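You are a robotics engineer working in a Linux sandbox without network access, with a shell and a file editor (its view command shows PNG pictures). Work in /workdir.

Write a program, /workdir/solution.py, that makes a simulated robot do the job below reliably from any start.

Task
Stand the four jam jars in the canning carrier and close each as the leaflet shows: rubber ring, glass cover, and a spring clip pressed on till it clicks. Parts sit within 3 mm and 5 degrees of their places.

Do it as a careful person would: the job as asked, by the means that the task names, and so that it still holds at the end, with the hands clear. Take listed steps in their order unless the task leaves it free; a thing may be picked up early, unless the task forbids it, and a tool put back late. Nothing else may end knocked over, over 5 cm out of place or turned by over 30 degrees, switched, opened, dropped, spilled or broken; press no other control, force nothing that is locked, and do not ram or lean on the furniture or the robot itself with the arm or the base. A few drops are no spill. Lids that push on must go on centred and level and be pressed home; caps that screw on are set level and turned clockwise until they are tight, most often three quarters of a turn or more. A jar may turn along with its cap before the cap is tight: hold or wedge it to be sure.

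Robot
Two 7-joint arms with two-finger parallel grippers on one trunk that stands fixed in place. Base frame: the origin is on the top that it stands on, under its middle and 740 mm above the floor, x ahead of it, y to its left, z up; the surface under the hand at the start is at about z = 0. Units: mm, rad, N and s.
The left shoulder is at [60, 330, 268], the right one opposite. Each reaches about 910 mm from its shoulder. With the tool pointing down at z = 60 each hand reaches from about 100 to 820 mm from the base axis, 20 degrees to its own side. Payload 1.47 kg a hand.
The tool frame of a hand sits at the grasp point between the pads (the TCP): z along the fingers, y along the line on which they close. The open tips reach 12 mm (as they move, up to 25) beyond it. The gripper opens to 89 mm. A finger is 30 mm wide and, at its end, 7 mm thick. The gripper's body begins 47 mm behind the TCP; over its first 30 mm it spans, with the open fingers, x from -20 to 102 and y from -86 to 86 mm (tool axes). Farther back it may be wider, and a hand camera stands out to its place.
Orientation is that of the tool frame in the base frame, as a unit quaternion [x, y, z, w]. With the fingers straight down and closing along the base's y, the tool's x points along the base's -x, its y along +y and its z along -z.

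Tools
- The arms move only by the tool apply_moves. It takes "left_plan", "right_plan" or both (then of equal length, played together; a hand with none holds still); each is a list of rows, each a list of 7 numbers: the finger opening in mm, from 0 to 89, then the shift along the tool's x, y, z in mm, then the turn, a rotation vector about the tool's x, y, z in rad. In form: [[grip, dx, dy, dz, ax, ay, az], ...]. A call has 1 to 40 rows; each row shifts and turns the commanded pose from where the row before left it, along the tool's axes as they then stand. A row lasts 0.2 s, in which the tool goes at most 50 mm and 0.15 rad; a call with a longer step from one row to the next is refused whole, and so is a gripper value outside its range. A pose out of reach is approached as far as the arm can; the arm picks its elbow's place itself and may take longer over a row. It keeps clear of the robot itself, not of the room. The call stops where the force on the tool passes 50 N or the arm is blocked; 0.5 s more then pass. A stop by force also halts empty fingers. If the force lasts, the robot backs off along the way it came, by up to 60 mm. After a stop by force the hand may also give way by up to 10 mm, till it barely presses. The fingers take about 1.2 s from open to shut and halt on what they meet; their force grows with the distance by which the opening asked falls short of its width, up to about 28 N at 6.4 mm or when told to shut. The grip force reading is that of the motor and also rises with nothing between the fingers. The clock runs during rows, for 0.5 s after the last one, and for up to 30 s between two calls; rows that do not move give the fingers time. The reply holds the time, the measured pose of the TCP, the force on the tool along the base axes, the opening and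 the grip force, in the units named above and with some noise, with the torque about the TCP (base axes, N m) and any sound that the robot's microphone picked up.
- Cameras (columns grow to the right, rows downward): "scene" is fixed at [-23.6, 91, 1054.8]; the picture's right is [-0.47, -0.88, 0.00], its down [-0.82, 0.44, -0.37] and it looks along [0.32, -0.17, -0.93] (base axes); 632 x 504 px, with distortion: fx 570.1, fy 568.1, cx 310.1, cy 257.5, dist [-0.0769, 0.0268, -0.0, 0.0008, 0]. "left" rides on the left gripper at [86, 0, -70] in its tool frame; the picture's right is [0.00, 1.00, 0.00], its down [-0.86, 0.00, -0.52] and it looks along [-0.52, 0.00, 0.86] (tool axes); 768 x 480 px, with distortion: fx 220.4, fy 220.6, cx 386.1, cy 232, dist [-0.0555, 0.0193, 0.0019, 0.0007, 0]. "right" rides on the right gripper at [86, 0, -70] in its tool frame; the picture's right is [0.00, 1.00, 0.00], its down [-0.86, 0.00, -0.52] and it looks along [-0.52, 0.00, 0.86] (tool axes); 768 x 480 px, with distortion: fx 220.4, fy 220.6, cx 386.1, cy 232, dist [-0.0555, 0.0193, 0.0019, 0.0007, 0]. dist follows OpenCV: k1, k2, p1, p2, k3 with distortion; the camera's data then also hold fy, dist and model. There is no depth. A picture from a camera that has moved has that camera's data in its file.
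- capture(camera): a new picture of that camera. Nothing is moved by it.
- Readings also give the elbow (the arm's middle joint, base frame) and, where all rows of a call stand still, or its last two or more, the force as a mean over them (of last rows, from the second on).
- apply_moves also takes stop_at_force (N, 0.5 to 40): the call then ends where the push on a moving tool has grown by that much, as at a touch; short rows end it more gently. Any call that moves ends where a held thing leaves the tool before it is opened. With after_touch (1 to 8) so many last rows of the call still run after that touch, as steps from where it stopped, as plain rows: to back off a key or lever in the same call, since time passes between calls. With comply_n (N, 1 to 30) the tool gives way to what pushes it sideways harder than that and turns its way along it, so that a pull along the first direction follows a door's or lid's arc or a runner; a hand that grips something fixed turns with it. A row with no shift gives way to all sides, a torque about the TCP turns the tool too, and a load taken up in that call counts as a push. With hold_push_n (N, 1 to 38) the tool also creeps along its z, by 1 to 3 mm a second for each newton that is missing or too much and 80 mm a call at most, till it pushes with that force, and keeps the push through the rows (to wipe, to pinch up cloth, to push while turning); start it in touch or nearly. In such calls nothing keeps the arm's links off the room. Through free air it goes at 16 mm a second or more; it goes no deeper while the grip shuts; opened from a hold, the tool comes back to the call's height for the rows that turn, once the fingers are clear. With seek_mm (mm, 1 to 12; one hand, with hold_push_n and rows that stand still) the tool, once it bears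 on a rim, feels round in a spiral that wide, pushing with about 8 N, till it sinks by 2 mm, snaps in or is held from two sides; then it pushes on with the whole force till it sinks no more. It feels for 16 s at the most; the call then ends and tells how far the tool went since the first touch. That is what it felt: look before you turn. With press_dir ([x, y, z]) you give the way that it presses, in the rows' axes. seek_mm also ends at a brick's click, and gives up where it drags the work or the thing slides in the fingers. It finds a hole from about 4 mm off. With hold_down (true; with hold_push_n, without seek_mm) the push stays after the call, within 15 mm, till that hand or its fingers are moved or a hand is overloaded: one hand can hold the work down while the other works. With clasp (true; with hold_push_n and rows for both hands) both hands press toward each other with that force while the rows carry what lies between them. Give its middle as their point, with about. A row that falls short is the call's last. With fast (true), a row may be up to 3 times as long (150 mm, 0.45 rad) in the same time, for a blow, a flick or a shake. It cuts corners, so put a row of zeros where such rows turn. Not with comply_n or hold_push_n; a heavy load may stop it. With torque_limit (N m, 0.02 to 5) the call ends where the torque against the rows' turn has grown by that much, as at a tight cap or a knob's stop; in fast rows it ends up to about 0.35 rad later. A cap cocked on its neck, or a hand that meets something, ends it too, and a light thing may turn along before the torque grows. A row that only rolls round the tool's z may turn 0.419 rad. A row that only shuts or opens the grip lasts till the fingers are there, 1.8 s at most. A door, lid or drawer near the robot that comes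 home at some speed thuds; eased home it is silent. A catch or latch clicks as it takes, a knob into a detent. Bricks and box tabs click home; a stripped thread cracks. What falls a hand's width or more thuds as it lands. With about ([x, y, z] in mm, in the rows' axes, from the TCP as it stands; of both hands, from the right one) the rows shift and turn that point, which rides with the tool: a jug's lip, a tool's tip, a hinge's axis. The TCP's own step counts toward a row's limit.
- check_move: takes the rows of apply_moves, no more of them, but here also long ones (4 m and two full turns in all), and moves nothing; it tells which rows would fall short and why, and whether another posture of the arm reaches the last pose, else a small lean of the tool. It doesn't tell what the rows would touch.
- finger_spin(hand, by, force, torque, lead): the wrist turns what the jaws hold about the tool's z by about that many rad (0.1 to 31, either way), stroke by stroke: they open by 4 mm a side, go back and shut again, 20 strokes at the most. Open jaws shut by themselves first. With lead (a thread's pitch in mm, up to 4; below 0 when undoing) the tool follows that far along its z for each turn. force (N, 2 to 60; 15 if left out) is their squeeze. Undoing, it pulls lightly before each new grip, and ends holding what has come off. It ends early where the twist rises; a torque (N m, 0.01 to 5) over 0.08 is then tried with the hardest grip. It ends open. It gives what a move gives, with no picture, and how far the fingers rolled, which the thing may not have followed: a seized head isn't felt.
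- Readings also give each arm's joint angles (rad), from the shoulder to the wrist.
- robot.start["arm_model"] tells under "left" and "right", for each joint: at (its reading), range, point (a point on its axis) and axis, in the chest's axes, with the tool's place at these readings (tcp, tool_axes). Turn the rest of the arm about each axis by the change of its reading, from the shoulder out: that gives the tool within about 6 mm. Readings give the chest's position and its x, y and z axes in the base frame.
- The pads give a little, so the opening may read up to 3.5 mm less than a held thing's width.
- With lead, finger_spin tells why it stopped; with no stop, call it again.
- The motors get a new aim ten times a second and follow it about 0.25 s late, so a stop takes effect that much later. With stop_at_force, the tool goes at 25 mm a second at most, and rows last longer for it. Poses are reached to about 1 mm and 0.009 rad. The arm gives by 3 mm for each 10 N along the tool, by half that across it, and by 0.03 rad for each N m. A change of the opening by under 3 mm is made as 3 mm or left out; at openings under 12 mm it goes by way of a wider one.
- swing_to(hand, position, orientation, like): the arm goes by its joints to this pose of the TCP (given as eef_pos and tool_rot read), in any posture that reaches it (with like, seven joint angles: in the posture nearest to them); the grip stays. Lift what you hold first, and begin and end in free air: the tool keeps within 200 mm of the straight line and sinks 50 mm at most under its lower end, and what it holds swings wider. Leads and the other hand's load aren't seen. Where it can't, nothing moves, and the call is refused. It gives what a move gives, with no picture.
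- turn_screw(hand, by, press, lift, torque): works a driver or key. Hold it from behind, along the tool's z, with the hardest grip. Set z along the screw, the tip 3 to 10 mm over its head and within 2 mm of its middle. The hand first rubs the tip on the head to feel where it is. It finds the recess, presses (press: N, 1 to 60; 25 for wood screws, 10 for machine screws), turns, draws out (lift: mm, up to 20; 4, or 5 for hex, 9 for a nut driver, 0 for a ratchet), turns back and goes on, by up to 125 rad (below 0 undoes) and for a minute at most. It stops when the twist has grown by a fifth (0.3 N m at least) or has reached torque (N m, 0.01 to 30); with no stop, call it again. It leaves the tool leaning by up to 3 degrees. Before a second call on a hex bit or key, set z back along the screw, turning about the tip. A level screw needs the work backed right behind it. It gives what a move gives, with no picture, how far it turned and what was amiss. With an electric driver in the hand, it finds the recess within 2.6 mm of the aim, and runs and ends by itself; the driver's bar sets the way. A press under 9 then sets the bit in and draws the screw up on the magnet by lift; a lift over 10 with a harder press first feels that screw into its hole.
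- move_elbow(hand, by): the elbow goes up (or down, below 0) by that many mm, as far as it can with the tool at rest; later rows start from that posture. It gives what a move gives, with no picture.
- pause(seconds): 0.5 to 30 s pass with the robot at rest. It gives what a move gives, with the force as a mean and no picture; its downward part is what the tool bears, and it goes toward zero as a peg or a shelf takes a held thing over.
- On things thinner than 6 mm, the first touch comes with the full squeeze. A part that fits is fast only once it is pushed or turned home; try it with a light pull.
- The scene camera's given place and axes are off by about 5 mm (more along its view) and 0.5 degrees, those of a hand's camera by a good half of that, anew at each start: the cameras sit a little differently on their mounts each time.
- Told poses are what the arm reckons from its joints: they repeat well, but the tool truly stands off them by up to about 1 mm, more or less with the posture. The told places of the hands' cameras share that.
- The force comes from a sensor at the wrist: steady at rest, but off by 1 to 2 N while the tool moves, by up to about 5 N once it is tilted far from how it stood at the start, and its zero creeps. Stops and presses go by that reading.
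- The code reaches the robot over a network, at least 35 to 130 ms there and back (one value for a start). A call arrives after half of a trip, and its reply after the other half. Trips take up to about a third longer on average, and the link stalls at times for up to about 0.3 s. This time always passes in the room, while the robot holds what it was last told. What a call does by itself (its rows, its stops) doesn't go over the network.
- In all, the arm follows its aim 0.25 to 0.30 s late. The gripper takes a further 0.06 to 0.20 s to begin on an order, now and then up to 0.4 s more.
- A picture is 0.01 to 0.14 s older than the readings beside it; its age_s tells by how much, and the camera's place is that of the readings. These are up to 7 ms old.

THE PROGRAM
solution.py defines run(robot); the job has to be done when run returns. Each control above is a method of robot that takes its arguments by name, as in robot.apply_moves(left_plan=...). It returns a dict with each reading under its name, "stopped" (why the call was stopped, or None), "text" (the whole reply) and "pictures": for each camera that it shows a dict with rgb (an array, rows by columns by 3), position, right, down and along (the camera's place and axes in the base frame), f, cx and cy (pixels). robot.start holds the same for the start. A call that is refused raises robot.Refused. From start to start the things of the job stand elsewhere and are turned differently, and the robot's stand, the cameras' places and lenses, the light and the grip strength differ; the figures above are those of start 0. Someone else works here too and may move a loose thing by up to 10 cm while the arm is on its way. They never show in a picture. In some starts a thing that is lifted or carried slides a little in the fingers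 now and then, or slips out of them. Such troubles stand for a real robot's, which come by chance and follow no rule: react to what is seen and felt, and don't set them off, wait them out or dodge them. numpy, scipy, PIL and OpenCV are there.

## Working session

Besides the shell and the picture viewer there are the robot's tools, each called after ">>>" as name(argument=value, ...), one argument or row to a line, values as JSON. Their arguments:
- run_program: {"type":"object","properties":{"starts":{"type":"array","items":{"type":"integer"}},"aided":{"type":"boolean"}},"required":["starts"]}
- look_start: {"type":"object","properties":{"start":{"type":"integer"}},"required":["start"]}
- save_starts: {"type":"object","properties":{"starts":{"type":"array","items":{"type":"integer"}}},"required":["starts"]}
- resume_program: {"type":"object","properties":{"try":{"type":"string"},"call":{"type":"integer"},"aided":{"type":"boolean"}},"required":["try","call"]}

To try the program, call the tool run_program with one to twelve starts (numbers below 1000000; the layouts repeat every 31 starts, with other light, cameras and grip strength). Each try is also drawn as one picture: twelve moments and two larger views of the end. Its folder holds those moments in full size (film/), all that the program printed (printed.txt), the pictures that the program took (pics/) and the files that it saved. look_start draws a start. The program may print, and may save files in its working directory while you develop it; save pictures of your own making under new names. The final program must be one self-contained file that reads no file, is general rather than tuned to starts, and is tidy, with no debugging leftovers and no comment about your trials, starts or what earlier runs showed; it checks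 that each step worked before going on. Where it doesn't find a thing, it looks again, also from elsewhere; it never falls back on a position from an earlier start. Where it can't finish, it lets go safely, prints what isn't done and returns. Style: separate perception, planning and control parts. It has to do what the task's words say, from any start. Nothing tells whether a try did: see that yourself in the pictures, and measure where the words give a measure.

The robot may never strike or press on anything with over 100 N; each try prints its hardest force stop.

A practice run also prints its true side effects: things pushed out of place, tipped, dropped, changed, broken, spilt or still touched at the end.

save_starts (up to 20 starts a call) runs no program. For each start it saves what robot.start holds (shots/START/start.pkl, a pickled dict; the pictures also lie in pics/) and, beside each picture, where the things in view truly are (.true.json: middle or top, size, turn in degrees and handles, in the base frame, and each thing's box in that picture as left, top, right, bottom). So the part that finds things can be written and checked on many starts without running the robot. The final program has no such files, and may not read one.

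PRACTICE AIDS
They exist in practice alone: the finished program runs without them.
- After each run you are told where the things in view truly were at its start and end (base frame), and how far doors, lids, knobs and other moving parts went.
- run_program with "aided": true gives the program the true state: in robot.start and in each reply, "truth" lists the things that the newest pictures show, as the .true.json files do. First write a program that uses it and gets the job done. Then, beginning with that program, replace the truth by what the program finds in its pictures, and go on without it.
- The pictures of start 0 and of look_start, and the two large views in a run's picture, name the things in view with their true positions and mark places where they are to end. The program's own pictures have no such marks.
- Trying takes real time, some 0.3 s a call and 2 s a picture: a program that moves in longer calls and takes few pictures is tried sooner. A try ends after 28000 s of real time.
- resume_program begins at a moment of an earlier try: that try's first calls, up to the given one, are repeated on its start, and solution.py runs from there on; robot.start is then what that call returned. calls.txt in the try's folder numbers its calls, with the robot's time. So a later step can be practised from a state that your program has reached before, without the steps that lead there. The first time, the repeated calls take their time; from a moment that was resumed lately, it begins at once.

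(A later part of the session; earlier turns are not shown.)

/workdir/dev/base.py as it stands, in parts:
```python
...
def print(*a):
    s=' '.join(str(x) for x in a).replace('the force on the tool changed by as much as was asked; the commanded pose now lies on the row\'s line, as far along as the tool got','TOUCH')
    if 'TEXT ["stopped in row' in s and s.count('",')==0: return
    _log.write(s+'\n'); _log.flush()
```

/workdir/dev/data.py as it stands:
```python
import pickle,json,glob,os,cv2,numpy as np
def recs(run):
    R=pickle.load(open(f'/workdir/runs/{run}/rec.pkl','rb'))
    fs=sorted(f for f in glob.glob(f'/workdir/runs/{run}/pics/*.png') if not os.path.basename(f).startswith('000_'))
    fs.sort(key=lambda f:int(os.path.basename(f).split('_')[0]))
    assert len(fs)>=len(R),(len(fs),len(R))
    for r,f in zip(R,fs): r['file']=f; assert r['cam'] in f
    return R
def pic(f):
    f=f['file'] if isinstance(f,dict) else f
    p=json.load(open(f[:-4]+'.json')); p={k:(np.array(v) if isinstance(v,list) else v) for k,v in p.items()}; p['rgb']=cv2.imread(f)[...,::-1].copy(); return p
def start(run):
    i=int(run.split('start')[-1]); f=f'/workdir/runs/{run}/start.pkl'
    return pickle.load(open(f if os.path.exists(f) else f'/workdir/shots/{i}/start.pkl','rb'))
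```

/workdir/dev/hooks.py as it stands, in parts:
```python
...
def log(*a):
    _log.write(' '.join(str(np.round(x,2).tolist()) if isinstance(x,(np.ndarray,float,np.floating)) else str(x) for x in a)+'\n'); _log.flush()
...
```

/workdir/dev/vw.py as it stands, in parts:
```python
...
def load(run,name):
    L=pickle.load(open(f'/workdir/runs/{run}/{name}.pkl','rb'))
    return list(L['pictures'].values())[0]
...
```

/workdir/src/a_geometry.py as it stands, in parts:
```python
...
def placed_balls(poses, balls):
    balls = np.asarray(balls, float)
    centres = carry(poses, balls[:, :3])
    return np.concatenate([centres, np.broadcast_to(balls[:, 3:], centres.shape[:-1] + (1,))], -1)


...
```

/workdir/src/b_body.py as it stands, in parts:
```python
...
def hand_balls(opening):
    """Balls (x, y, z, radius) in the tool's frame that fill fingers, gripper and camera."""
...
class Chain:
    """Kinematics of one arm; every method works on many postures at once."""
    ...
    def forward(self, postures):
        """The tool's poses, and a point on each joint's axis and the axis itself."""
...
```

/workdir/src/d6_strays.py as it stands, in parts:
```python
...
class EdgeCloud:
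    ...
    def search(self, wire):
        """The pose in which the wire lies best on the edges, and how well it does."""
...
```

```bash
cd /workdir; python3 - <<'E'
import pickle,numpy as np
R=pickle.load(open('runs/027_start153/rec.pkl','rb'))
for r in R:
    if 460<=r['n']<=660:
        print(r['n'],r['cam'],[(t['name'][-5:],np.round(t['centre']).astype(int).tolist()) for t in r['truth'] if ('cover' in t['name'] or 'seal' in t['name']) and t['centre'][1]<60 and 190<t['centre'][0]<300], len(r['truth']))
E
./lg 027_start153 925 1000 150 | grep -v "^ \(see\|hand\|wide\|tip\)"
```

```text
464 right [('cover', [246, 1, 82]), (' ring', [247, 7, 75])] 16
469 right [('cover', [246, 1, 82]), (' ring', [247, 7, 75])] 16
471 right [('cover', [246, 1, 82]), (' ring', [247, 7, 75])] 16
473 right [('cover', [246, 1, 82]), (' ring', [247, 7, 75])] 16
476 right [('cover', [246, 1, 82]), (' ring', [247, 7, 75])] 16
479 right [('cover', [246, 1, 82]), (' ring', [247, 7, 75])] 16
487 right [('cover', [246, 1, 82]), (' ring', [247, 7, 75])] 16
493 left [('cover', [246, 1, 82]), (' ring', [247, 7, 75])] 16
495 left [('cover', [246, 1, 82]), (' ring', [247, 7, 75])] 16
497 left [('cover', [246, 1, 82]), (' ring', [247, 7, 75])] 16
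500 left [('cover', [246, 1, 82]), (' ring', [247, 7, 75])] 16
504 left [('cover', [246, 1, 82]), (' ring', [247, 7, 75])] 15
506 left [('cover', [246, 1, 82]), (' ring', [247, 7, 75])] 15
540 left [('cover', [246, 1, 82]), (' ring', [247, 7, 75])] 16
542 left [('cover', [246, 1, 82]), (' ring', [247, 7, 75])] 16
544 left [('cover', [246, 1, 82]), (' ring', [247, 7, 75])] 16
547 left [('cover', [246, 1, 82]), (' ring', [247, 7, 75])] 16
550 left [('cover', [246, 1, 82]), (' ring', [247, 7, 75])] 16
559 left [('cover', [246, 1, 82]), (' ring', [247, 7, 75])] 16
563 left [('cover', [246, 1, 82]), (' ring', [247, 7, 75])] 16
565 left [('cover', [246, 1, 82]), (' ring', [247, 7, 75])] 16
567 left [('cover', [246, 1, 82]), (' ring', [247, 7, 75])] 16
570 left [('cover', [246, 1, 82]), (' ring', [247, 7, 75])] 16
573 left [('cover', [246, 1, 82]), (' ring', [247, 7, 75])] 16
575 left [('cover', [246, 1, 82]), (' ring', [247, 7, 75])] 16
608 left [('cover', [210, 50, 11]), (' ring', [248, 5, 75])] 15
612 left [('cover', [210, 50, 11]), (' ring', [248, 5, 75])] 16
615 left [('cover', [210, 50, 11]), (' ring', [248, 5, 75])] 16
618 left [('cover', [210, 50, 11]), (' ring', [248, 5, 75])] 16
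625 left [('cover', [210, 50, 11]), (' ring', [248, 5, 75])] 15
627 left [('cover', [210, 50, 11]), (' ring', [248, 5, 75])] 15
629 left [('cover', [210, 50, 11]), (' ring', [248, 5, 75])] 15
632 left [('cover', [210, 50, 11]), (' ring', [248, 5, 75])] 15
636 left [('cover', [210, 50, 11]), (' ring', [248, 5, 75])] 16
644 left [('cover', [210, 50, 11]), (' ring', [248, 5, 75])] 16
648 left [('cover', [210, 50, 11]), (' ring', [248, 5, 75])] 16
650 left [('cover', [210, 50, 11]), (' ring', [248, 5, 75])] 16
652 left [('cover', [210, 50, 11]), (' ring', [248, 5, 75])] 16
655 left [('cover', [210, 50, 11]), (' ring', [248, 5, 75])] 16
658 left [('cover', [210, 50, 11]), (' ring', [248, 5, 75])] 16

MOVE right clip [509,-222,0] -> spot [505,-120,0] tilt 55 w 61 cost 4.38 cpu 5.63
465 a r [261.5,88.8,159] F [-0.5,-0.2,-0.1] w76 
466 swing r [437.6,-46.9,113.4] F [-0.9,-0.6,0.3] w76 dq 0.01 
467 swing r [531.1,-241.1,90.8] F [-1,-0.2,-0.2] w76 dq 0.00 
468 a r [531,-240.8,90.7] F [-1,-0.3,-0.2] w76 
469 cap
470 a r [531,-240.7,43.9] F [-0.9,-0.2,0] w76   aim [0.1,-0.1,-0.3] 0.17
471 cap
472 a r [531.2,-240.7,25.8] F [-0.9,-0.2,-0.1] w76   aim [0.2,0,0.1] 0.26
473 cap
474 a r [531.2,-240.4,25.8] F [-0.9,-0.3,0.2] w61.6 
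GRASP True 61.6
475 a r [530.9,-240.9,90.5] F [-1,-0.2,-0.4] w61.6   aim [-0.1,-0.2,-0.2] 0.02
476 cap
477 swing r [521,-129,104.4] F [-1.1,-0.4,0.2] w61.6 dq 0.00 
478 a r [521,-128.9,104.9] F [-0.9,-0.6,0.3] w61.6 
479 cap
480 a r [520.4,-130.5,33.7] F [-0.7,-0.4,0.1] w61.6   aim [-0.6,-0.3,-1.2] 0.19
481 a r [520.9,-131.3,32.8] F [-0.9,-0.2,0.2] w61.6   aim [-0.1,-1.1,-0.6] 0.19
482 a r [521,-131.2,31.9] F [-0.3,-0.1,0.3] w61.6   aim [0,-1,0] 0.25
483 a r [521.1,-130.8,30.6] F [-0.4,-1.3,2.3] w61.6   aim [0.1,-0.6,0.2] 0.24
484 a r [521.2,-130.8,30.5] F [-1.3,-1.2,3.3] w61.6   aim [0.2,-0.6,0.8] 0.24
HIGH clip 2.63
485 a r [521,-130.6,29.1] F [-0.9,-0.6,0.2] w76.4 
486 a r [520.4,-130.5,103.8] F [-0.5,-0.3,0.2] w76.4   aim [-0.6,-0.3,-0.9] 0.24
487 cap
MOVE left clip [505,-120,0] -> seat [161,15,63] tilt 0 w 21.6 cost 1.22 cpu 0.05
488 swing r [186.4,-149.7,590.1] F [-0.6,-0.2,-0.3] w76.4 dq 0.06 
489 a r [186.5,-149.6,590.1] F [-0.4,-0.3,0.2] w76.4 
490 a l [186.3,149.5,590.4] F [-0.6,-0.4,-0.1] w32 
491 swing l [504.5,-120,127.9] F [-0.5,-0.5,-0.2] w32 dq 0.03 
492 a l [504.7,-119.9,128.5] F [-0.4,-0.4,-0.2] w32 
493 cap
494 a l [505.2,-122.5,68.7] F [-0.4,-0.4,-0.3] w32   aim [0.3,0.1,0.5] 0.33
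495 cap
496 a l [505.4,-123.1,54] F [-0.5,-0.4,-0.2] w32   aim [0.4,-0.1,0.5] 0.28
497 cap
498 a l [505.1,-123.4,53.6] F [-0.6,-0.4,-0.3] w21.2 
GRASP True 21.2
499 a l [504.9,-122.7,129] F [-0.5,-0.4,-0.8] w21.2   aim [-0.1,0.3,0.5] 0.28
500 cap
501 swing l [315.9,-93.7,202.6] F [-0.5,-0.5,-0.3] w21.2 dq 0.02 
502 swing l [160.7,15.4,191] F [-0.5,-0.8,-0.3] w21.2 dq 0.03 
503 a l [161.1,15,191.2] F [-0.6,-0.4,-0.4] w21.2 
504 cap
```

```bash
cd /workdir; python3 - <<'E'
import pickle,numpy as np
R=pickle.load(open('runs/027_start153/rec.pkl','rb'))
for r in R:
    if r['n'] in (506,540,575,608,658):
        print(r['n'],sorted([(t['name'][-5:],np.round(t['centre']).astype(int).tolist(),t['yaw'],t['tilt']) for t in r['truth'] if np.hypot(t['centre'][0]-210,t['centre'][1]-50)<110]))
E
./lg 027_start153 1140 1172 150 | grep -v "^ \(hand\|wide\|tip\)"; sed -n '/^60[4-7] /p' runs/027_start153/log.txt; grep -n "^57[0-9] swing" runs/027_start153/log.txt; cat runs/027_start153/calls.txt | sed -n 598,610p
```

```text
506 [(' clip', [159, 15, 119], 171.0, 0), (' ring', [247, 7, 75], 171.0, 0), (' ring', [262, 92, 75], 172.0, 0), ('cover', [160, 14, 82], 125.0, 0), ('cover', [175, 99, 82], -64.0, 0), ('cover', [246, 1, 82], 38.0, 0), ('cover', [261, 88, 82], 156.0, 0), ('m jar', [161, 14, 43], 146.0, 0), ('m jar', [175, 100, 43], -166.0, 0), ('m jar', [246, 2, 43], 118.0, 0), ('m jar', [261, 87, 43], 137.0, 0), ('rrier', [211, 51, 33], -9.0, 0)]
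540 [(' clip', [160, 16, 82], 171.0, 0), (' ring', [160, 21, 75], 173.0, 0), (' ring', [175, 105, 75], 173.0, 0), (' ring', [247, 7, 75], 171.0, 0), (' ring', [262, 92, 75], 172.0, 0), ('cover', [160, 15, 82], 125.0, 0), ('cover', [175, 99, 82], -64.0, 0), ('cover', [246, 1, 82], 38.0, 0), ('cover', [261, 88, 82], 156.0, 0), ('m jar', [160, 16, 43], 146.0, 0), ('m jar', [175, 100, 43], -166.0, 0), ('m jar', [246, 2, 43], 118.0, 0), ('m jar', [261, 87, 43], 137.0, 0), ('rrier', [211, 51, 33], -9.0, 0)]
575 [(' clip', [160, 16, 82], 171.0, 0), (' clip', [174, 100, 118], 171.0, 0), (' ring', [160, 21, 75], 173.0, 0), (' ring', [247, 7, 75], 171.0, 0), (' ring', [262, 92, 75], 172.0, 0), ('cover', [160, 15, 82], 125.0, 0), ('cover', [175, 99, 82], -64.0, 0), ('cover', [246, 1, 82], 38.0, 0), ('cover', [261, 88, 82], 156.0, 0), ('m jar', [160, 16, 43], 146.0, 0), ('m jar', [175, 100, 43], -166.0, 0), ('m jar', [246, 2, 43], 118.0, 0), ('m jar', [261, 87, 43], 137.0, 0), ('rrier', [211, 51, 33], -9.0, 0)]
608 [(' clip', [160, 16, 82], 171.0, 0), (' clip', [175, 100, 82], 171.0, 0), (' ring', [248, 5, 75], 166.0, 0), (' ring', [262, 92, 75], 172.0, 0), ('cover', [159, 15, 82], 125.0, 0), ('cover', [174, 99, 82], -64.0, 0), ('cover', [210, 50, 11], 175.0, 0), ('cover', [261, 88, 82], 156.0, 0), ('m jar', [160, 16, 43], 146.0, 0), ('m jar', [175, 100, 43], -166.0, 0), ('m jar', [247, 0, 43], 118.0, 0), ('m jar', [261, 87, 43], 137.0, 0), ('rrier', [211, 51, 33], -9.0, 0)]
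658 [(' clip', [160, 16, 82], 171.0, 0), (' clip', [175, 100, 82], 171.0, 0), (' ring', [160, 21, 75], 173.0, 0), (' ring', [175, 105, 75], 173.0, 0), (' ring', [248, 5, 75], 166.0, 0), (' ring', [262, 92, 75], 172.0, 0), ('cover', [159, 15, 82], 125.0, 0), ('cover', [174, 99, 82], -64.0, 0), ('cover', [210, 50, 11], 175.0, 0), ('cover', [261, 88, 82], 156.0, 0), ('m jar', [160, 16, 43], 146.0, 0), ('m jar', [175, 100, 43], -166.0, 0), ('m jar', [247, 0, 43], 118.0, 0), ('m jar', [261, 87, 43], 137.0, 0), ('rrier', [211, 51, 33], -9.0, 0)]

572 a l [174.2,98.1,191.6] F [-0.5,-0.3,-0.5] w20.8 
573 cap
 see carrier s 0.41 d [0.2,0.5,0] [0,0] err [-0.9,-1.2,-0.5] yaw -0
 see cover s 0.21 d [0.2,0,0] [0,0] err [-0.9,-1.3,0]
574 a l [174.4,99.8,154.1] F [-0.6,-0.2,-0.4] w20.8   aim [0.3,0.2,-0.8] 0.12
575 cap
 see carrier s 0.42 d [0,0,0] [0,0.1] err [-0.9,-1.2,-0.5] yaw -0
 see cover s 0.22 d [0.6,0,0] [0,0] err [-1.1,-1.9,0]
576 a l [174.6,99.5,149.9] F [-0.5,-0.1,-0.4] w20.8   aim [0.5,0.2,0] 0.14
577 a l [174.6,99.6,144.4] F [-0.6,-0.2,-0.5] w20.8   aim [0.5,-0.2,-0.5] 0.14
578 a l [174.5,99.4,143.5] F [-0.6,-0.2,-0.4] w20.8   aim [0.4,-0.4,0.1] 0.14
579 a l [174.3,99.4,142.1] F [-0.5,-0.2,-0.4] w20.8   aim [0.2,-0.4,0.2] 0.14
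580 a l [174.4,99.8,140.2] F [-0.4,-0.3,-0.3] w20.8   aim [0.3,0,-0.2] 0.14
581 a l [174.4,99.6,139.4] F [-0.6,-0.3,-0.5] w20.8   aim [0.3,-0.2,0.5] 0.14
582 a l [174.6,99.7,137] F [-0.5,-0.2,-0.4] w20.8   aim [0.5,-0.1,-0.4] 0.14
583 a l [174.4,100.1,135.6] F [-0.7,-0.1,-0.2] w20.8   aim [0.3,0.3,-0.3] 0.14
584 a l [174.5,99.9,134.7] F [-0.5,-0.3,-0.2] w20.8   aim [0.4,0.1,0.3] 0.14
604 apply l [174.3, 99.6, 191.8] F [-0.8, -0.5, -0.5] w 31.6 0.1 t 707.8 1801   
605 apply l [174.2, 99.8, 191.9] F [-0.7, -0.3, -0.2] w 76.0 0.0 t 714.1 1816   
606 swing l [120.3, -216.1, 91.0] F [1.3, 0.1, 0.8] w 76.0 0.1 t 716.9 1820 dq 0.02 q [1.145, 0.339, 0.143, 2.238, 1.763, 0.661, -2.454]  
607 apply l [120.5, -215.8, 91.1] F [1.3, 0.3, 0.5] w 76.0 0.1 t 717.9 1822   
1139:571 swing l [174.2, 98.0, 191.8] F [-0.2, -0.6, -0.2] w 20.8 27.5 t 678.3 1706 dq 0.02 q [1.096, -0.744, 0.014, 2.768, 0.012, 1.115, -0.632]  
598 701.1 s apply_moves
599 701.9 s apply_moves
600 702.7 s apply_moves
601 703.9 s apply_moves
602 704.8 s apply_moves
603 706.0 s apply_moves
604 707.8 s apply_moves
605 714.1 s apply_moves
606 716.9 s swing_to
607 717.9 s apply_moves
608 718.0 s capture
609 719.5 s apply_moves
610 724.3 s swing_to
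```

```bash
cd /workdir; cat dev/env.py; cat > /tmp/t.py <<'E'
exec(open('/workdir/dev/env.py').read())
import pickle
st=pickle.load(open('/workdir/runs/027_start153/start.pkl','rb'))
ch=Chain(st,'left')
R=pickle.load(open('/workdir/runs/027_start153/rec.pkl','rb'))
a=np.array([1.096, -0.744, 0.014, 2.768, 0.012, 1.115, -0.632]); b=np.array([1.145, 0.339, 0.143, 2.238, 1.763, 0.661, -2.454])
Q=np.linspace(a,b,21); T,P,A=ch.forward(Q)
balls=placed_balls(T,hand_balls(76))
for i in range(21):
    B=balls[i]; bes=np.hypot(B[:,0]-246,B[:,1]-1)-27.5; ab=B[:,2]-88
    d=np.where((bes>0)&(ab>0),np.hypot(bes,ab),np.maximum(bes,ab))-B[:,3]
    print(i,T[i,:3,3].round(),round(d.min(),1),hand_balls(76)[d.argmin()].round())
E
python3 /tmp/t.py
```

```text
import os,glob,time,sys
os.chdir('/tmp'); sys.path[:0]=['/workdir/dev','/workdir']
from vw import grid,zoom
from data import *
exec(''.join(open(f).read() for f in sorted(glob.glob('/workdir/src/[a-z]*_*.py'))))
exec(open('/workdir/dev/hooks.py').read())
DEBUG=False
np.set_printoptions(precision=2,suppress=True,linewidth=170)
class Run:
    def __init__(s,run):
        s.name=run; s.R=recs(run); s.start=start(run); s.w=World(); s.p=Planner(s.start,s.w)
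        for h in HANDS: s.p.rest(h,s.p.parking[h][1])
        s.cam={h:HandCamera(pic(f'/workdir/runs/{run}/pics/000_{h}.png'),s.tool(s.start,h)) for h in HANDS}
        f=f'/workdir/runs/{run}/cal.pkl'
        if os.path.exists(f):
            for h,c in pickle.load(open(f,'rb')).items(): s.cam[h].correction=c
    def tool(s,st,h): return rigid(st[h+'_eef_pos'],Rotation.from_quat(st[h+'_tool_rot']))
    def view(s,r):
        h=r['cam']; st=r['state']; p=pic(r); v=View(p,s.cam[h],s.p.robot_balls(h,np.array(st[h+'_joint angles']),s.tool(st,h),st[h+'_grip_width'])); v.rec=r; v.bgr=p['rgb'][...,::-1].copy(); return v
    def views(s,tag,h=None): return [s.view(r) for r in s.R if r['tag'].startswith(tag) and h in (None,r['cam'])]
    def truth(s,tag='survey'):
        d={}
        for r in s.R:
            if r['tag'].startswith(tag):
                for t in r['truth'] or []: d[(t['name'],tuple(t['centre']))]=t
        return [t for t in map(from_truth,d.values()) if t]
def runs(pat): return [os.path.basename(r) for r in sorted(glob.glob('/workdir/runs/'+pat))]
def overlay(v,outline,pose,f=3,half=60,col=(0,255,0)):
    g=Gauge(v,outline,pose,0.0001); P=v.project(carry(pose,g.inner)); c=v.project(carry(pose,outline[:,:3])).mean(0).round()
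    im=zoom(cv2.getRectSubPix(v.bgr,(2*half+1,2*half+1),tuple(map(float,c))),f)
    for p in ((P-c+half+0.5)*f-0.5): cv2.circle(im,(int(p[0]*16),int(p[1]*16)),10,col,-1,cv2.LINE_AA,4)
    return im
def old(r,n):
    a,b=n.split('/'); L=pickle.load(open(f'/workdir/runs/{a}_start0/{b}.pkl','rb')); h=list(L['pictures'])[0]; p=L['pictures'][h]
    tool=told_pose(p)@inv(r.cam[h].mount); v=View(p,r.cam[h],placed_balls(tool,hand_balls(L.get(h+'_grip_width',60)))); v.bgr=p['rgb'][...,::-1].copy(); v.truth=L.get('truth'); return v
0 [175.  98. 192.] 104.1 [ 12. -42.  13.   4.]
1 [163.  81. 191.] 96.3 [ 12. -42.  13.   4.]
2 [153.  63. 191.] 92.5 [ 12. -42.  13.   4.]
3 [143.  45. 191.] 90.6 [-12. -42.  13.   4.]
4 [134.  27. 190.] 89.2 [-12. -42.  13.   4.]
5 [126.   8. 190.] 91.5 [-12. -42.  13.   4.]
6 [120. -10. 189.] 97.1 [-12. -42.  13.   4.]
7 [114. -28. 189.] 105.3 [-12. -42.  13.   4.]
8 [109. -46. 187.] 115.5 [-12. -42.  13.   4.]
9 [106. -64. 185.] 126.3 [-11. -42.   6.   4.]
10 [103. -82. 183.] 134.3 [-40.   0. -85.  18.]
11 [102. -99. 179.] 129.1 [-40.   0. -85.  18.]
12 [ 101. -116.  174.] 124.5 [-40.   0. -85.  18.]
13 [ 102. -132.  168.] 120.5 [-40.   0. -85.  18.]
14 [ 103. -147.  161.] 117.1 [-40.   0. -85.  18.]
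15 [ 105. -161.  153.] 114.5 [-40.   0. -85.  18.]
16 [ 107. -175.  143.] 112.6 [-40.   0. -85.  18.]
17 [ 110. -187.  132.] 111.6 [-40.   0. -85.  18.]
18 [ 114. -198.  120.] 107.5 [   0.    0. -160.   44.]
19 [ 117. -208.  106.] 97.3 [   0.    0. -200.   48.]
20 [ 121. -216.   91.] 83.7 [   0.    0. -200.   48.]
```

```bash
cd /workdir; cat > dev/jolts.py <<'E'
"jolts PAT : changes of seated parts between captures during the clip step"
import sys,glob,pickle,re,numpy as np
for d in sorted(glob.glob('/workdir/runs/'+sys.argv[1])):
    try: R=pickle.load(open(d+'/rec.pkl','rb'))
    except Exception: continue
    presses=[]; last=None; first_clip=None
    for l in open(d+'/log.txt'):
        m=re.match(r'(\d+) (apply|swing) . \[([^\]]*)\]',l)
        if m: last=int(m[1]),np.array(eval(m[3]))
        if l.startswith('PRESS'): presses.append((last[0],last[1][:2],l.split()[1],float(l.split()[3])))
        if l.startswith('MOVE') and ' clip' in l and first_clip is None and last and 'ring' in seenk: first_clip=last[0]
        if l.startswith('MOVE'): seenk=globals().get('seenk','')+l.split()[2] if last and last[0]>5 else ''
    seenk=''
    known=[]; out=[]
    for r in R:
        for t in r['truth'] or []:
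            c=np.array(t['centre']); k=t['name'][-4:]
            if k in('ring','over') and 73<c[2]<84 and not t['tilt']:
                for e in known:
                    if e[0]==k and np.linalg.norm(e[1]-c)<12:
                        da=(t['yaw']-e[2]+90)%180-90
                        P=[p for p in presses if e[3]<p[0]<r['n']]
                        if abs(da)>=3 and presses and r['n']>presses[0][0]-60: out.append(f"{k} {e[3]}-{r['n']} da {da:.0f} "+' '.join(f"P(d{np.linalg.norm(p[1]-c[:2]):.0f},F{p[3]:.0f})" for p in P))
                        e[1:]=c,t['yaw'],r['n']; break
                else: known.append([k,c,t['yaw'],r['n']])
    print(d.split('/')[-1],len(presses),out)
E
python3 dev/jolts.py '02[0-7]*' | cut -c1-260
```

```text
020_start16 0 []
020_start33 0 []
020_start37 0 []
021_start33 0 []
021_start37 0 []
021_start39 0 []
021_start44 0 []
022_start31 4 ['over 627-662 da 6 P(d84,F17)']
022_start35 6 []
022_start38 3 []
022_start41 4 []
022_start42 3 []
022_start46 4 []
022_start47 7 []
022_start61 0 []
023_start68 5 ['over 515-588 da -15 P(d87,F42) P(d87,F-1)']
023_start69 4 []
023_start70 0 []
023_start73 4 []
023_start74 5 []
023_start85 3 []
023_start88 4 []
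023_start92 0 []
024_start101 4 []
024_start102 4 []
024_start115 4 []
024_start116 5 []
024_start123 4 []
024_start94 4 []
024_start95 5 ['over 662-695 da -3 P(d86,F16)']
024_start96 4 []
025_start106 4 ['ring 736-769 da -5 P(d125,F19)', 'over 736-769 da -6 P(d121,F19)']
025_start107 4 []
025_start110 0 []
025_start111 4 []
025_start112 4 []
025_start113 4 []
025_start114 4 []
025_start117 4 []
026_start118 2 []
026_start120 6 []
026_start121 2 []
026_start122 0 []
026_start124 0 []
026_start128 0 []
026_start129 0 []
026_start130 0 []
027_start131 0 []
027_start134 0 []
027_start135 0 []
027_start136 0 []
027_start139 4 []
027_start140 4 []
027_start150 4 []
027_start153 2 ['ring 575-608 da -5 P(d120,F17)']
```

```bash
cd /workdir; ./ov '027_start135' | cut -c1-1500; ./lg 027_start135 610 790 150 | grep -v "^ \(wide\)"
```

```text
027_start135 ('3573.4', '6848') <87 ex lying_clip[376,-666]->lying_clip> clR30> jaR h15.1 h16.3 ok1.8 jaR jaL ok1.5 jaL <439 ex jar[519,-92]->nothing> <440 a jar is not where it was seen> <502 ex lying_clip[376,-666]->lying_clip> jaL riR20 h3.4 <688 ASKEW ring> riR32 <714 ex ring[367,-292]->ring> <715 a ring is not quite where it was seen> riR32 <731 a ring is not where it was seen> <835 ex lying_clip[377,-666]->lying_clip> riR32 <862 ex ring[367,-291]->ring> <863 a ring is not quite where it was seen> riR32 <879 a ring is not where it was seen> <983 ex lying_clip[376,-666]->lying_clip> <984 short> <1010 STRAY ring 156 8 cpu 12.96 [363.4, -289.> <1011 RESCUE none cpu 0.35> <1066 short> riR20 h3.7 h3.8 h3.6 h3.4 h3.2 h3.4 h3.0 h6.5 h8.0 <1256 a ring did not go home in its place> h2.4 <1356 ex lying_clip[376,-666]->lying_clip> <1357 short> <1383 STRAY ring 205 8 cpu 12.52 none> <1438 short> riR20 <1488 a ring slipped out of the fingers> <1592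 ex lying_clip[376,-667]->lying_clip> <1593 short> <1619 STRAY ring 260 8 cpu 12.62 [329.11, -316> <1620 RESCUE none cpu 1.85> <1675 short> riR20 <1759 ASKEW ring> riR20 riR20 <1914 ASKEW ring> riR32 <1940 ex ring[368,-292]->ring> <1941 a ring is not quite where it was seen> riR32 <1957 a ring is not where it was seen> <2054 ex lying_clip[376,-665]->lying_clip> <2055 short> <2081 STRAY ring 339 8 cpu 11.61 [365.0, -288.> <2082 RESCUE none cpu 0.29> <2137 short> riL30> riL8 h2.3 <2265 a ring is not in its place> <2366 ex lying_clip[376,-666]

358 a r [250.7,-459.2,95.6] F [0.4,-0.3,-0.1] w9.9   aim [-0.2,-0.1,0.4] 0.28
359 cap
 hand ring s 0.5 d [0.3,-1.1,0.3] [0,0] err [0.2,-0.7,-0.5] yaw -0
 tip ring s 0.51 d [0.3,-1.1,0.3] [0,0] err [0.2,-0.7,-0.5] yaw -0
360 swing r [335.4,-291.6,152.9] F [0.4,-0.4,0] w9.9 dq 0.01 
361 a r [335.4,-291.7,152.9] F [0.3,-0.5,0] w9.9 
362 cap
 hand ring s 0.6 d [0.1,0,0.2] [0,0] err [0.8,0.3,0.1] yaw 0
 tip ring s 0.6 d [0.1,0,0.2] [0.2,0] err [0.8,0.3,0.1] yaw 0
 see carrier s 0.48 d [0.1,0.8,0] [0,0] err [-0.5,0,-0.5] yaw 0
 see jar s 0.56 d [0.9,0.3,0] [0,0] err [-0.2,0.2,-0.5]
363 a r [333.2,-290.9,118.1] F [0.1,-0.4,0.2] w9.9   aim [-0.1,0,-0.1] 0.17
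364 cap
 hand ring s 0.58 d [0.3,-0.1,0.1] [0,0] err [1,-0.2,0.6] yaw 0
 tip ring s 0.58 d [0.4,0.1,0.2] [-0.1,0] err [1.1,-0.1,0.7] yaw 0
 see carrier s 0.49 d [-0.1,0,0] [0,-0.1] err [-0.5,-0.1,-0.5] yaw 0
 see jar s 0.57 d [-0.6,-0.1,0] [0,0] err [0.4,0.2,-0.5]
365 a r [333.4,-291,113.6] F [0.3,-0.3,0.1] w9.9   aim [-0.2,-0.3,0.5] 0.18
366 a r [332.9,-290.3,108.1] F [0.3,-0.3,0] w9.9   aim [-0.3,0.4,0] 0.18
367 a r [332.8,-290.5,106.9] F [0.4,-0.5,0.1] w9.9   aim [-0.4,0.2,0.3] 0.18
368 a r [333.1,-290.6,105.3] F [0.1,-0.5,0.2] w9.9   aim [-0.1,0.1,0.2] 0.18
369 a r [332.6,-290.8,104.2] F [1.8,-1.2,1.8] w9.9   aim [-0.6,-0.1,0.6] 0.14
370 a r [333,-291,102.9] F [0.6,-0.8,1.9] w9.9   aim [-0.2,-0.3,0] 0.12
371 a r [332.9,-290.8,102.6] F [1.7,-2.4,1.9] w9.9   aim [-0.3,-0.1,0.4] 0.21
372 a r [333.1,-290.2,101.5] F [1.7,-2.9,2.7] w9.9   aim [-0.1,0.5,0] 0.21
HIGH ring 3.44
373 a r [332.5,-290.7,107.6] F [0.4,-0.3,0.1] w9.9   aim [-0.7,0,-0.5] 0.16
374 a r [331.1,-290.6,107.7] F [0.4,-0.3,0.1] w9.9   aim [-0.9,0.1,-0.4] 0.16
375 a r [331,-290.4,106.5] F [0.3,-0.3,0.1] w9.9   aim [-1,0.3,-0.1] 0.16
376 a r [331.3,-290.4,104.3] F [0.4,-0.5,0.1] w9.9   aim [-0.7,0.3,-0.8] 0.16
377 a r [331.1,-290.7,103.2] F [0.4,-0.4,0.1] w9.9   aim [-0.9,0,-0.4] 0.16
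378 a r [331.6,-290.6,102.6] F [-0.4,-0.5,2.4] w9.9   aim [-0.4,0.1,0.5] 0.12
379 a r [331.8,-290.5,101.9] F [-0.3,-0.6,2.2] w9.9   aim [-0.2,0.2,0.5] 0.12
380 a r [331.9,-290.6,101.4] F [-0.3,-0.3,2.4] w9.9   aim [-0.1,0.1,0.7] 0.12
381 a r [331.3,-290.9,100.1] F [0.8,-0.8,1.2] w9.9   aim [-0.7,-0.2,0.1] 0.12
382 a r [331.5,-290.8,99.7] F [0,-0.7,2.4] w9.9   aim [-0.5,-0.1,0.4] 0.12
383 a r [331.6,-290.4,99.6] F [1.3,-2.2,2.5] w9.9   aim [-0.4,0.3,1] 0.28
384 a r [331.3,-290.9,98.4] F [2,-0.6,2.5] w9.9   aim [-0.7,-0.2,0.5] 0.15
385 a r [331.3,-290.7,98.3] F [2.1,-2.1,2.6] w9.9   aim [-0.7,0,1.1] 0.24
HIGH ring 0.24
386 a r [330.6,-290.7,96.2] F [0.4,-0.3,0.2] w20 
387 a r [330.5,-290.3,151.5] F [0.3,-0.5,0] w20   aim [-1.5,0.4,-0.7] 0.3
388 cap
 see ring s 0.42 d [-5,0.4,0] [0,-1.9] err [0.4,-0.3,-3.5] yaw 0 tilt 10
389 swing r [377.2,-333.9,190] F [0.2,-0.2,0.2] w20 dq 0.02 
390 a r [377.2,-333.8,189.8] F [0.2,-0.2,0.2] w20 
391 cap
392 swing r [366.6,-249.8,189.5] F [0.1,-0.4,0.4] w20 dq 0.03 
393 a r [366.7,-249.9,189.5] F [0.1,-0.4,0.4] w20 
394 cap
 see ring s 0.47 d [-5.3,0.3,0] [0,-1.9] err [0,-0.4,-3.5] yaw 0 tilt 10
ASKEW ring
MOVE right ring [367,-292,73] -> seat [372,-292,73] tilt 32 w 10 cost 10.74 cpu 0.16
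395 a r [366.7,-250,189.5] F [0.2,-0.4,0.4] w20 
396 swing r [334.7,-290.7,153.5] F [0.3,-0.3,-0.1] w20 dq 0.03 
397 a r [334.6,-290.5,153.5] F [0.2,-0.4,-0.2] w20 
398 cap
 see ring s 0.33 d [1.4,0.1,0] [0,0.3] err [1.4,-0.4,-3.5] yaw 0 tilt 10
399 a r [335.2,-290.6,110.6] F [0.3,-0.6,0.2] w20   aim [-0.5,0,-0.6] 0.2
400 cap
 see ring s 0.23 d [2.6,-0.4,0] [0,0.6] err [4,-0.8,-3.5] yaw 1 tilt 10
401 a r [335.1,-290.6,140.4] F [0.4,-0.5,0.3] w20   aim [-0.6,0,0.4] 0.11
402 swing r [377.1,-332.7,195.7] F [-0.1,-0.5,0.1] w20 dq 0.02 
403 a r [377.3,-332.6,195.7] F [-0.1,-0.4,0.2] w20 
404 cap
405 swing r [342.1,-294.1,195.9] F [0.1,-0.4,0.2] w20 dq 0.00 
406 a r [342.3,-294.2,196] F [0,-0.5,0.1] w20 
407 cap
408 swing r [366.2,-248.3,195.6] F [0,-0.5,0.1] w20 dq 0.02 
409 a r [366,-248.5,195.5] F [0,-0.5,0.2] w20 
410 cap
 see ring s 0.41 d [-0.1,0.4,0] [0,0.8] err [0,-0.1,-3.5] yaw 1 tilt 10
 hand ring s 0.42 d [0,0,-0.2] [0,0] err [-0.3,-0.6,-5.4] yaw 0 tilt 10
 tip ring s 0.42 d [-0.3,0.1,-0.3] [-1,0.3] err [-0.6,-0.4,-5.7] yaw 1 tilt 10
EXAM RING [367,-292] -> RING [367,-291] z 73 lean 0.0
TROUBLE a ring is not quite where it was seen
411 a r [366.1,-248.5,195.5] F [0,-0.5,0.1] w20 
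412 a r [366,-248.5,195.5] F [0,-0.5,0.2] w20   aim [-0.9,0.4,-0.5] 0.14
MOVE right ring [367,-291,73] -> seat [372,-292,73] tilt 32 w 10 cost 10.73 cpu 0.14
413 a r [366.1,-248.5,195.5] F [0,-0.4,0.1] w20 
414 swing r [333.9,-290.2,152.9] F [0.3,-0.5,-0.1] w20 dq 0.02 
415 a r [333.8,-290.4,153] F [0.4,-0.4,-0.2] w20 
416 cap
 see ring s 0.34 d [0.9,0,0] [0,0.1] err [0.9,-0.1,-3.5] yaw 1 tilt 10
417 a r [335.2,-290.4,111.1] F [0.2,-0.6,-0.1] w20   aim [0,0.2,-0.1] 0.14
418 cap
 see ring s 0.24 d [3.2,-0.6,0] [0,-0.7] err [4.1,-0.6,-3.5] yaw 0 tilt 10
419 a r [334.7,-290.2,140.1] F [0.1,-0.7,-0.1] w20   aim [-0.5,0.4,0.1] 0.24
TROUBLE a ring is not where it was seen
420 a r [334.7,-290.2,139.9] F [0.1,-0.6,-0.1] w20 
421 a r [334.9,-290.6,150.2] F [0.4,-0.4,-0.3] w20   aim [-0.3,0,0.2] 0.25
422 a r [334.9,-290.3,150.1] F [0.3,-0.6,-0.2] w87.7 
423 swing r [379.6,-90.1,329.7] F [0.2,-0.4,0] w87.7 dq 0.02 
424 a r [379.5,-89.9,329.7] F [-0.1,-0.5,0] w87.7 
425 cap
426 swing r [380.6,-289.1,330.7] F [-0.2,-0.4,0.1] w87.7 dq 0.02 
427 a r [379.4,-289.8,330.6] F [0,-0.5,0] w87.7 
428 cap
429 swing r [379.8,-290.2,330.4] F [-0.1,-0.4,0] w87.7 dq 0.01 
430 a r [379.7,-290.1,330.4] F [0,-0.5,0] w87.7 
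431 cap
432 swing r [340,-300.4,329.8] F [0.2,-0.6,0.1] w87.7 dq 0.00 
433 a r [339.9,-300.3,329.6] F [0.2,-0.6,0.2] w87.7 
434 cap
435 swing r [410,-189.4,330.1] F [0,-0.6,-0.1] w87.7 dq 0.02 
436 a r [409.8,-189.8,330.1] F [0,-0.4,0] w87.7 
437 cap
438 swing r [360.1,-59.7,330.3] F [0.1,-0.6,0] w87.7 dq 0.03 
439 a r [360.2,-60.2,330.2] F [0.2,-0.5,-0.1] w87.7 
440 cap
441 swing r [185.9,-149.9,590] F [0,-0.6,-0.2] w87.7 dq 0.06 
442 a r [186.3,-149.9,589.7] F [0,-0.4,0] w87.7 
443 a l [186.8,149.8,590.3] F [0.3,-0.7,0.2] w88.3 
444 swing l [380.7,90,330.4] F [0.4,-0.9,0.1] w88.3 dq 0.02 
445 a l [380.6,89.9,330.6] F [0.3,-0.8,0.1] w88.3 
446 cap
447 swing l [379.7,290.4,329.8] F [0,-0.7,0] w88.3 dq 0.02 
448 a l [380.2,290.1,330.4] F [0.2,-0.8,0.1] w88.3 
449 cap
450 swing l [380.2,290.2,330.2] F [0.4,-0.7,0] w88.3 dq 0.01 
451 a l [380.2,290.2,330.2] F [0.4,-0.8,0.1] w88.3 
452 cap
453 swing l [339.8,300,330.1] F [0.4,-0.9,0.1] w88.3 dq 0.00 
454 a l [340.1,299.8,330.2] F [0.3,-0.9,0.1] w88.3 
455 cap
456 swing l [410.4,189.7,330.6] F [0.4,-0.7,0.2] w88.3 dq 0.02 
457 a l [410.2,190.1,330.6] F [0.3,-0.7,0.1] w88.3 
458 cap
459 swing l [360,59.6,330.2] F [0.4,-1,0.1] w88 dq 0.01 
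460 a l [360.1,60.1,330.7] F [0.4,-0.8,0] w88.3 
461 cap
462 swing l [185.9,149.8,590.4] F [0.4,-1.1,0.1] w88.3 dq 0.07 
463 a l [186.2,149.7,590.3] F [0.4,-1,0.2] w88.3 
464 swing r [344,-156.7,409] F [-0.1,-0.3,0.1] w87.7 dq 0.01 
465 swing r [373.3,-281.2,189.7] F [0.2,-0.2,-0.1] w87.7 dq 0.01 
466 a r [373.4,-281,189.8] F [0.1,-0.2,0.1] w87.7 
467 cap
468 swing r [349.6,-199.5,189.6] F [0.3,-0.5,0] w87.7 dq 0.01 
469 a r [349.6,-199.7,189.6] F [0.3,-0.5,0] w87.7 
470 cap
 see carrier s 0.41 d [0.5,-0.3,0] [0,0.1] err [-0.2,0.4,-0.5] yaw 0
 see carrier s 0.2 d [0,-0.5,0] [0,0.2] err [-0.3,0.3,-0.5] yaw -30
 see carrier s 0.18 d [0.3,0.2,0] [0,0] err [-0.3,0.3,-0.5] yaw 30
 see carrier s 0.41 d [0.4,0.6,0] [0,0.1] err [-0.2,0.4,-0.5] yaw 0
 see carrier s 0.2 d [0.8,0,0] [0,0.2] err [-0.2,0.3,-0.5] yaw -30
 see carrier s 0.18 d [-0.2,0.6,0] [0,0.1] err [0,0.4,-0.5] yaw 30
471 swing r [315.1,-140.7,189.8] F [0.1,-0.2,0.1] w87.7 dq 0.03 
```

```bash
cd /workdir; cat > dev/rings.py <<'E'
"rings PAT : force profiles of ring placements"
import sys,glob,re,numpy as np
for d in sorted(glob.glob('/workdir/runs/'+sys.argv[1])):
    L=open(d+'/log.txt').read().split('\n'); cur=None
    for i,l in enumerate(L):
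        if l.startswith('MOVE'):
            w=l.split(); cur=dict(n=i+1,s=w[1][0]+w[w.index('tilt')+1],tries=[],pts=[]) if w[2]=='ring' and 'seat' in w else None
        if cur is None: continue
        m=re.match(r'(\d+) apply . \[([^\]]*)\] F \[([^\]]*)\]',l)
        if m: cur['pts'].append((eval(m[2]),eval(m[3])))
        if 'capture' in l: cur['pts']=[]
        if l.startswith('HIGH ring'):
            h=float(l.split()[2]); P=cur['pts']; z0=P[-1][0][2]-h; k=max(j for j,p in enumerate(P) if p[0][2]-z0>9.2); f0=np.array(P[k][1])
            cur['tries'].append(' '.join('%.0f:%.1f'%(p[0][2]-z0,p[1][2]-f0[2]) for p in P[k+1:] if p[1][2]-f0[2]>0.5)+' (%.1f)'%h); cur['pts']=[]
        if cur['tries'] and l.strip().startswith('see ring') and 'res' not in cur: cur['res']=l[l.index(' d '):].strip()
        if l.startswith(('PLACED','ASKEW','TROUBLE')) and cur['tries']:
            t=re.search(r'tilt (\d+)',cur.get('res',''))
            print(d[-8:].replace('start',''),cur['s'],' | '.join(cur['tries'])[:170],l.split()[0][:3],'T'+t[1] if t else ''); cur=None
E
python3 dev/rings.py '02[4-7]*' > /tmp/r.txt; wc -l /tmp/r.txt; grep -vc '|' /tmp/r.txt; grep -E '\||T[0-9]|ASK|TRO' /tmp/r.txt | cut -c1-200; echo; grep -vE '\||T[0-9]|ASK|TRO' /tmp/r.txt | cut -d' ' -f2- | sed 's/ PLA//' | paste -sd';' | cut -c1-2500
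```

```text
41 /tmp/r.txt
31
115 r20  (-0.4) ASK 
_95 l8 5:5.0 (5.1) | 0:1.9 0:6.0 (0.1) PLA 
_96 l8 6:2.7 (5.8) | 0:2.8 (0.2) PLA 
_96 l8 5:1.1 5:2.7 (5.3) | 0:4.3 (0.2) PLA 
_96 l8 6:1.5 6:2.5 (6.0) | 5:1.5 0:2.4 0:4.9 (0.2) PLA 
106 r8 6:2.5 (6.4) | 0:2.2 0:3.1 (0.3) PLA 
106 r20 6:2.2 6:2.9 (6.2) | 0:1.1 0:3.1 (0.1) PLA 
107 r20 6:3.7 (6.5) | 1:2.1 0:6.1 (0.2) PLA 
107 r20 6:2.2 6:3.1 (6.4) | 1:2.9 (0.6) PLA 
107 r8 6:2.4 6:4.9 (6.3) | 1:2.7 (0.7) PLA 
107 r8 6:2.2 6:3.4 (6.0) | 2:2.6 (1.8) PLA 

l8 0:2.3 0:2.8 (0.3) ;l20 0:2.6 (0.0) ;l8 0:1.5 0:3.5 (0.0) ;l8 5:2.0 0:4.4 (0.1) ;r8 6:1.5 6:1.8 5:1.6 4:1.7 3:1.4 3:1.9 -0:3.4 (-0.4) ;r20 7:0.6 5:2.0 4:1.1 (-0.0) ;r8 4:1.1 3:0.7 0:1.1 0:1.0 0:2.8 (0.1) ;r32  (-0.1) ;r8 5:1.9 4:2.0 (-0.2) ;r20 4:0.7 3:1.1 2:1.1 2:1.3 1:1.1 0:1.6 0:2.5 (-0.0) ;r20 -0:2.4 (-0.1) ;r32 -0:2.1 (-0.2) ;r8 1:3.9 (0.6) ;r20 5:0.5 0:1.4 0:3.0 (0.3) ;r8 0:2.4 0:4.3 (0.5) ;r8 0:2.0 0:4.7 (0.4) ;l8 1:2.4 1:2.4 1:4.5 (0.7) ;l20 0:4.1 (0.4) ;l20 0:2.9 (0.5) ;r8 1:1.4 1:1.1 1:2.3 0:3.1 (0.3) ;l8 3:2.1 3:1.9 1:1.1 1:1.8 1:1.6 -0:2.7 (-0.1) ;l8 1:3.3 (0.9) ;l8 0:2.1 0:4.6 (0.4) ;l8 1:0.6 0:4.2 (0.4) ;l8 0:1.6 0:2.4 0:5.3 (0.2) ;l20 0:1.0 -0:3.0 (-0.0) ;l8 -0:1.6 (-0.1) ;l20 1:2.6 (0.5) ;r8 6:0.8 6:2.4 6:2.4 0:4.6 (0.2) ;l8 4:0.6 -0:0.8 (-0.1) Traceback (most recent call last):
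  File "/workdir/dev/rings.py", line 13, in <module>
    h=float(l.split()[2]); P=cur['pts']; z0=P[-1][0][2]-h; k=max(j for j,p in enumerate(P) if p[0][2]-z0>9.2); f0=np.array(P[k][1])
                                                             ~~~^^^^^^^^^^^^^^^^^^^^^^^^^^^^^^^^^^^^^^^^^^^^^
ValueError: max() iterable argument is empty
```

```bash
cd /workdir; sed -i 's/if p\[0\]\[2\]-z0>9.2); f0/if p[0][2]-z0>9.2 or j==0); f0/' dev/rings.py; python3 dev/rings.py '02[4-7]*' > /tmp/r.txt; wc -l /tmp/r.txt; grep -vc '|' /tmp/r.txt; tail -n +42 /tmp/r.txt | grep -E '\||T[0-9]|ASK|TRO' | cut -c1-200; echo; tail -n +42 /tmp/r.txt | grep -vE '\||T[0-9]|ASK|TRO'  | cut -d' ' -f2- | sed 's/ PLA//' | paste -sd';' | cut -c1-2500
```

```text
124 /tmp/r.txt
92
110 l8 6:1.3 6:2.5 (5.8) | 6:1.3 5:2.0 4:2.6 (4.4) | 6:2.2 6:3.9 (6.0) | 6:3.4 (6.1) | 1:4.0 (0.7) PLA 
110 l8 6:0.9 6:2.5 (5.9) | 6:0.7 5:1.2 0:1.0 0:2.4 0:3.8 (0.2) ASK 
110 r8 6:2.0 6:3.1 (5.9) | 5:1.4 -0:4.4 (-0.2) PLA 
110 r20 6:2.0 6:3.2 (6.2) | 0:5.1 (0.2) PLA 
112 r20 6:0.6 6:4.5 (5.6) | 5:1.8 4:1.7 1:1.4 1:2.6 (0.8) PLA 
112 r8 6:1.9 6:3.0 (5.8) | 0:2.5 (0.5) PLA 
117 l8 6:1.8 6:2.7 (5.5) | 0:2.7 (0.3) PLA 
118 r8 7:1.7 6:3.6 (6.2) | 6:1.1 6:2.7 (5.7) | 6:2.7 (6.2) | 6:0.9 6:2.5 (5.9) | 4:0.9 4:2.2 3:1.7 -0:0.7 (-0.1) PLA 
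118 r8 6:1.7 6:3.7 (5.5) | 6:2.2 6:3.5 (5.8) | 7:2.1 6:5.1 (6.5) | 6:2.7 (6.0) | 4:2.1 4:1.8 0:1.1 0:0.6 0:4.1 (0.1) PLA 
118 r8 7:4.6 (6.8) | 6:2.7 (6.4) | 7:2.9 (6.7) | 7:3.2 (6.7) | 5:1.1 4:2.1 0:0.8 0:4.9 (0.0) PLA 
122 l8 7:0.9 6:2.8 (5.7) | 5:1.0 5:0.7 4:2.7 (4.3) | 3:1.5 3:2.3 2:1.6 1:0.7 -0:3.0 (-0.3) PLA 
128 r20 6:1.2 6:2.8 (5.6) | 6:1.3 6:1.1 5:2.6 (5.0) | 7:1.1 7:2.9 (7.4) | 1:3.5 (0.5) PLA 
128 r20 6:2.3 6:2.5 (5.9) | 6:2.5 (6.5) | 5:2.5 (5.5) | 0:2.6 (0.3) PLA 
128 r8 7:1.6 6:2.7 (6.4) | 7:1.7 6:2.6 (5.9) | 6:0.7 6:5.4 (5.9) | 0:3.3 (0.2) PLA 
135 r20 6:1.8 5:1.9 5:1.9 3:2.7 (3.4) | 5:2.3 4:2.1 3:2.3 2:1.1 2:2.3 2:2.4 0:2.4 0:2.5 (0.2) ASK 
135 r20 9:1.8 9:1.7 8:2.0 7:1.8 7:1.7 6:1.7 5:1.9 4:1.8 4:2.6 (3.7) | 4:0.9 4:3.5 (3.8) | 4:1.6 4:1.9 4:6.0 (3.6) | 4:1.1 4:1.2 4:2.2 3:5.8 (3.4) | 5:1.1 4:2.3 3:3.9 (3.2) | 3:3. TRO 
135 r20 7:0.9 6:2.1 6:1.8 5:1.9 4:2.1 4:1.9 3:2.0 2:1.8 2:1.9 1:1.3 -0:1.6 (-0.1) ASK 
135 r20 7:0.6 6:2.3 6:1.8 5:1.9 4:1.8 3:2.0 3:1.9 2:2.0 2:1.9 1:1.3 1:1.9 0:1.7 -1:2.5 (-1.3) ASK 
135 l8 6:0.6 4:0.8 3:0.8 3:0.9 2:2.4 (2.3) TRO 
135 r20 7:1.5 6:2.4 5:2.2 4:2.6 (4.1) | 4:0.8 2:2.3 2:2.3 1:2.1 0:2.2 -0:2.2 (-0.5) PLA 
136 r8 8:1.8 7:2.3 6:2.4 6:2.3 4:2.7 (4.5) | 4:2.3 4:2.7 (4.2) | 3:1.8 2:2.1 2:2.5 (1.8) PLA 
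136 r8 6:2.7 (6.4) | 7:1.3 7:2.7 (6.6) | 6:3.2 (6.0) | 5:1.4 5:2.1 5:2.5 (4.5) | 6:1.9 6:3.5 (5.8) | 3:2.8 (2.9) PLA 
140 r8 8:2.0 8:4.2 (7.6) | 7:1.4 6:3.9 (6.5) | 8:3.6 (7.6) | 6:2.2 6:2.6 (6.5) | 8:0.7 7:3.7 (7.5) | 8:1.1 7:3.0 (7.5) | 7:0.7 7:3.9 (7.4) | 1:2.0 0:4.1 (0.4) PLA 
150 l8 7:1.2 7:2.3 7:2.5 (6.6) | 7:1.2 7:2.0 6:2.4 6:2.5 (5.7) | 6:3.0 (6.2) | 7:1.0 7:2.6 (6.7) | 8:0.6 1:0.6 0:5.1 (0.2) PLA 
153 l8 5:3.4 (5.2) | -0:2.8 (-0.1) PLA 

l20 5:2.1 0:3.2 (0.3) ;r8 5:1.5 5:1.7 3:1.9 3:2.0 3:2.0 2:1.7 1:2.0 -0:3.0 (-0.0) ;r8 4:0.9 -0:1.0 (-0.3) ;r8 4:1.6 4:1.5 3:1.5 1:1.3 0:1.4 -1:1.3 (-0.5) ;r20 4:0.8 (-0.2) ;r8 6:1.5 0:2.4 0:4.0 (0.2) ;r8 0:1.9 0:3.2 (0.4) ;r8 6:1.2 1:1.7 1:2.8 (0.8) ;r20 1:3.2 (0.6) ;r8 6:1.4 6:1.5 5:1.7 0:2.4 0:2.4 0:5.7 (0.1) ;r20 0:2.7 (0.3) ;l20 4:0.7 3:0.6 (-0.1) ;l20 6:0.8 5:1.7 5:1.6 4:1.7 3:1.6 3:2.0 2:2.0 2:2.0 -0:1.6 (-0.1) ;l8 6:0.6 -0:1.3 (-0.1) ;r8 -0:0.8 (-0.1) ;l8 0:2.5 (0.3) ;l20 5:1.0 0:3.2 (0.3) ;l8 0:2.7 (0.3) ;l8 5:2.0 -0:3.1 (-0.1) ;l8 0:2.7 (-0.0) ;l20 0:1.0 0:2.7 (0.0) ;l8 -0:4.7 (-0.2) ;l8 0:2.1 (-0.0) ;l8 6:1.6 6:1.8 5:2.1 5:1.9 3:2.2 3:2.2 2:2.3 2:1.7 1:2.1 -0:2.5 (-0.3) ;l8 0:1.8 0:2.3 0:5.1 (0.3) ;l8 5:1.4 5:1.6 0:4.1 (0.3) ;l8 6:1.0 6:1.7 5:1.8 5:2.0 3:2.1 3:2.1 1:2.2 1:2.3 -0:2.2 (-0.0) ;l20 4:1.0 4:1.7 4:1.6 1:0.8 0:1.5 -0:2.0 (-0.5) ;l8 5:1.3 0:3.1 (0.0) ;l8 0:2.1 0:5.2 (0.1) ;r8 6:0.7 5:1.9 5:1.7 0:2.0 0:2.9 (0.2) ;r8 1:1.4 1:6.2 (0.5) ;r8 0:2.8 (0.4) ;r20 5:1.7 0:2.6 (0.4) ;r8 6:1.9 6:1.9 1:1.1 1:3.2 (0.6) ;r8 0:1.8 0:2.3 0:5.5 (0.2) ;r20 0:0.6 0:5.1 (0.2) ;r8 6:1.1 6:2.2 1:3.0 (0.6) ;r20 4:0.8 4:0.6 2:1.7 1:1.5 1:1.2 1:1.5 0:4.4 (0.1) ;l8 6:1.1 6:1.9 5:2.1 0:3.2 (0.0) ;l20 0:4.4 (0.1) ;r8 4:1.3 4:1.2 -0:0.9 (-0.3) ;r20 3:1.3 3:1.1 2:1.5 2:1.9 1:1.9 0:2.4 0:6.5 (0.2) ;l8 0:2.2 0:4.0 (0.3) ;r20 6:0.6 5:2.2 4:1.8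 3:1.6 3:1.5 1:1.8 1:2.0 1:2.2 -1:0.9 (-0.6) ;r8 0:1.1 0:2.5 (0.3) ;r20 0:2.5 (0.1) ;r8 7:1.1 1:1.9 1:2.0 0:2.3 0:4.9 (0.1) ;r8 0:0.7 0:4.1 (0.2) ;r10 5:1.1 -0:2.2 (-0.1) ;r8 -0:1.4 (-0.1) ;r8 0:3.4 (0.2) ;l8 4:0.9 0:0.6 0:2.8 (0.3) ;l8 1:2.5 (0.5) ;l8 0:1.2 0:2.1 0:5.0 (0.4) ;l20 4:0.9 4:1.4 (-0.3) ;l8 5:0.8 -0:1.7 (-0.3) ;l8 5:1.0 -0:1.1 (-0.1) 
```

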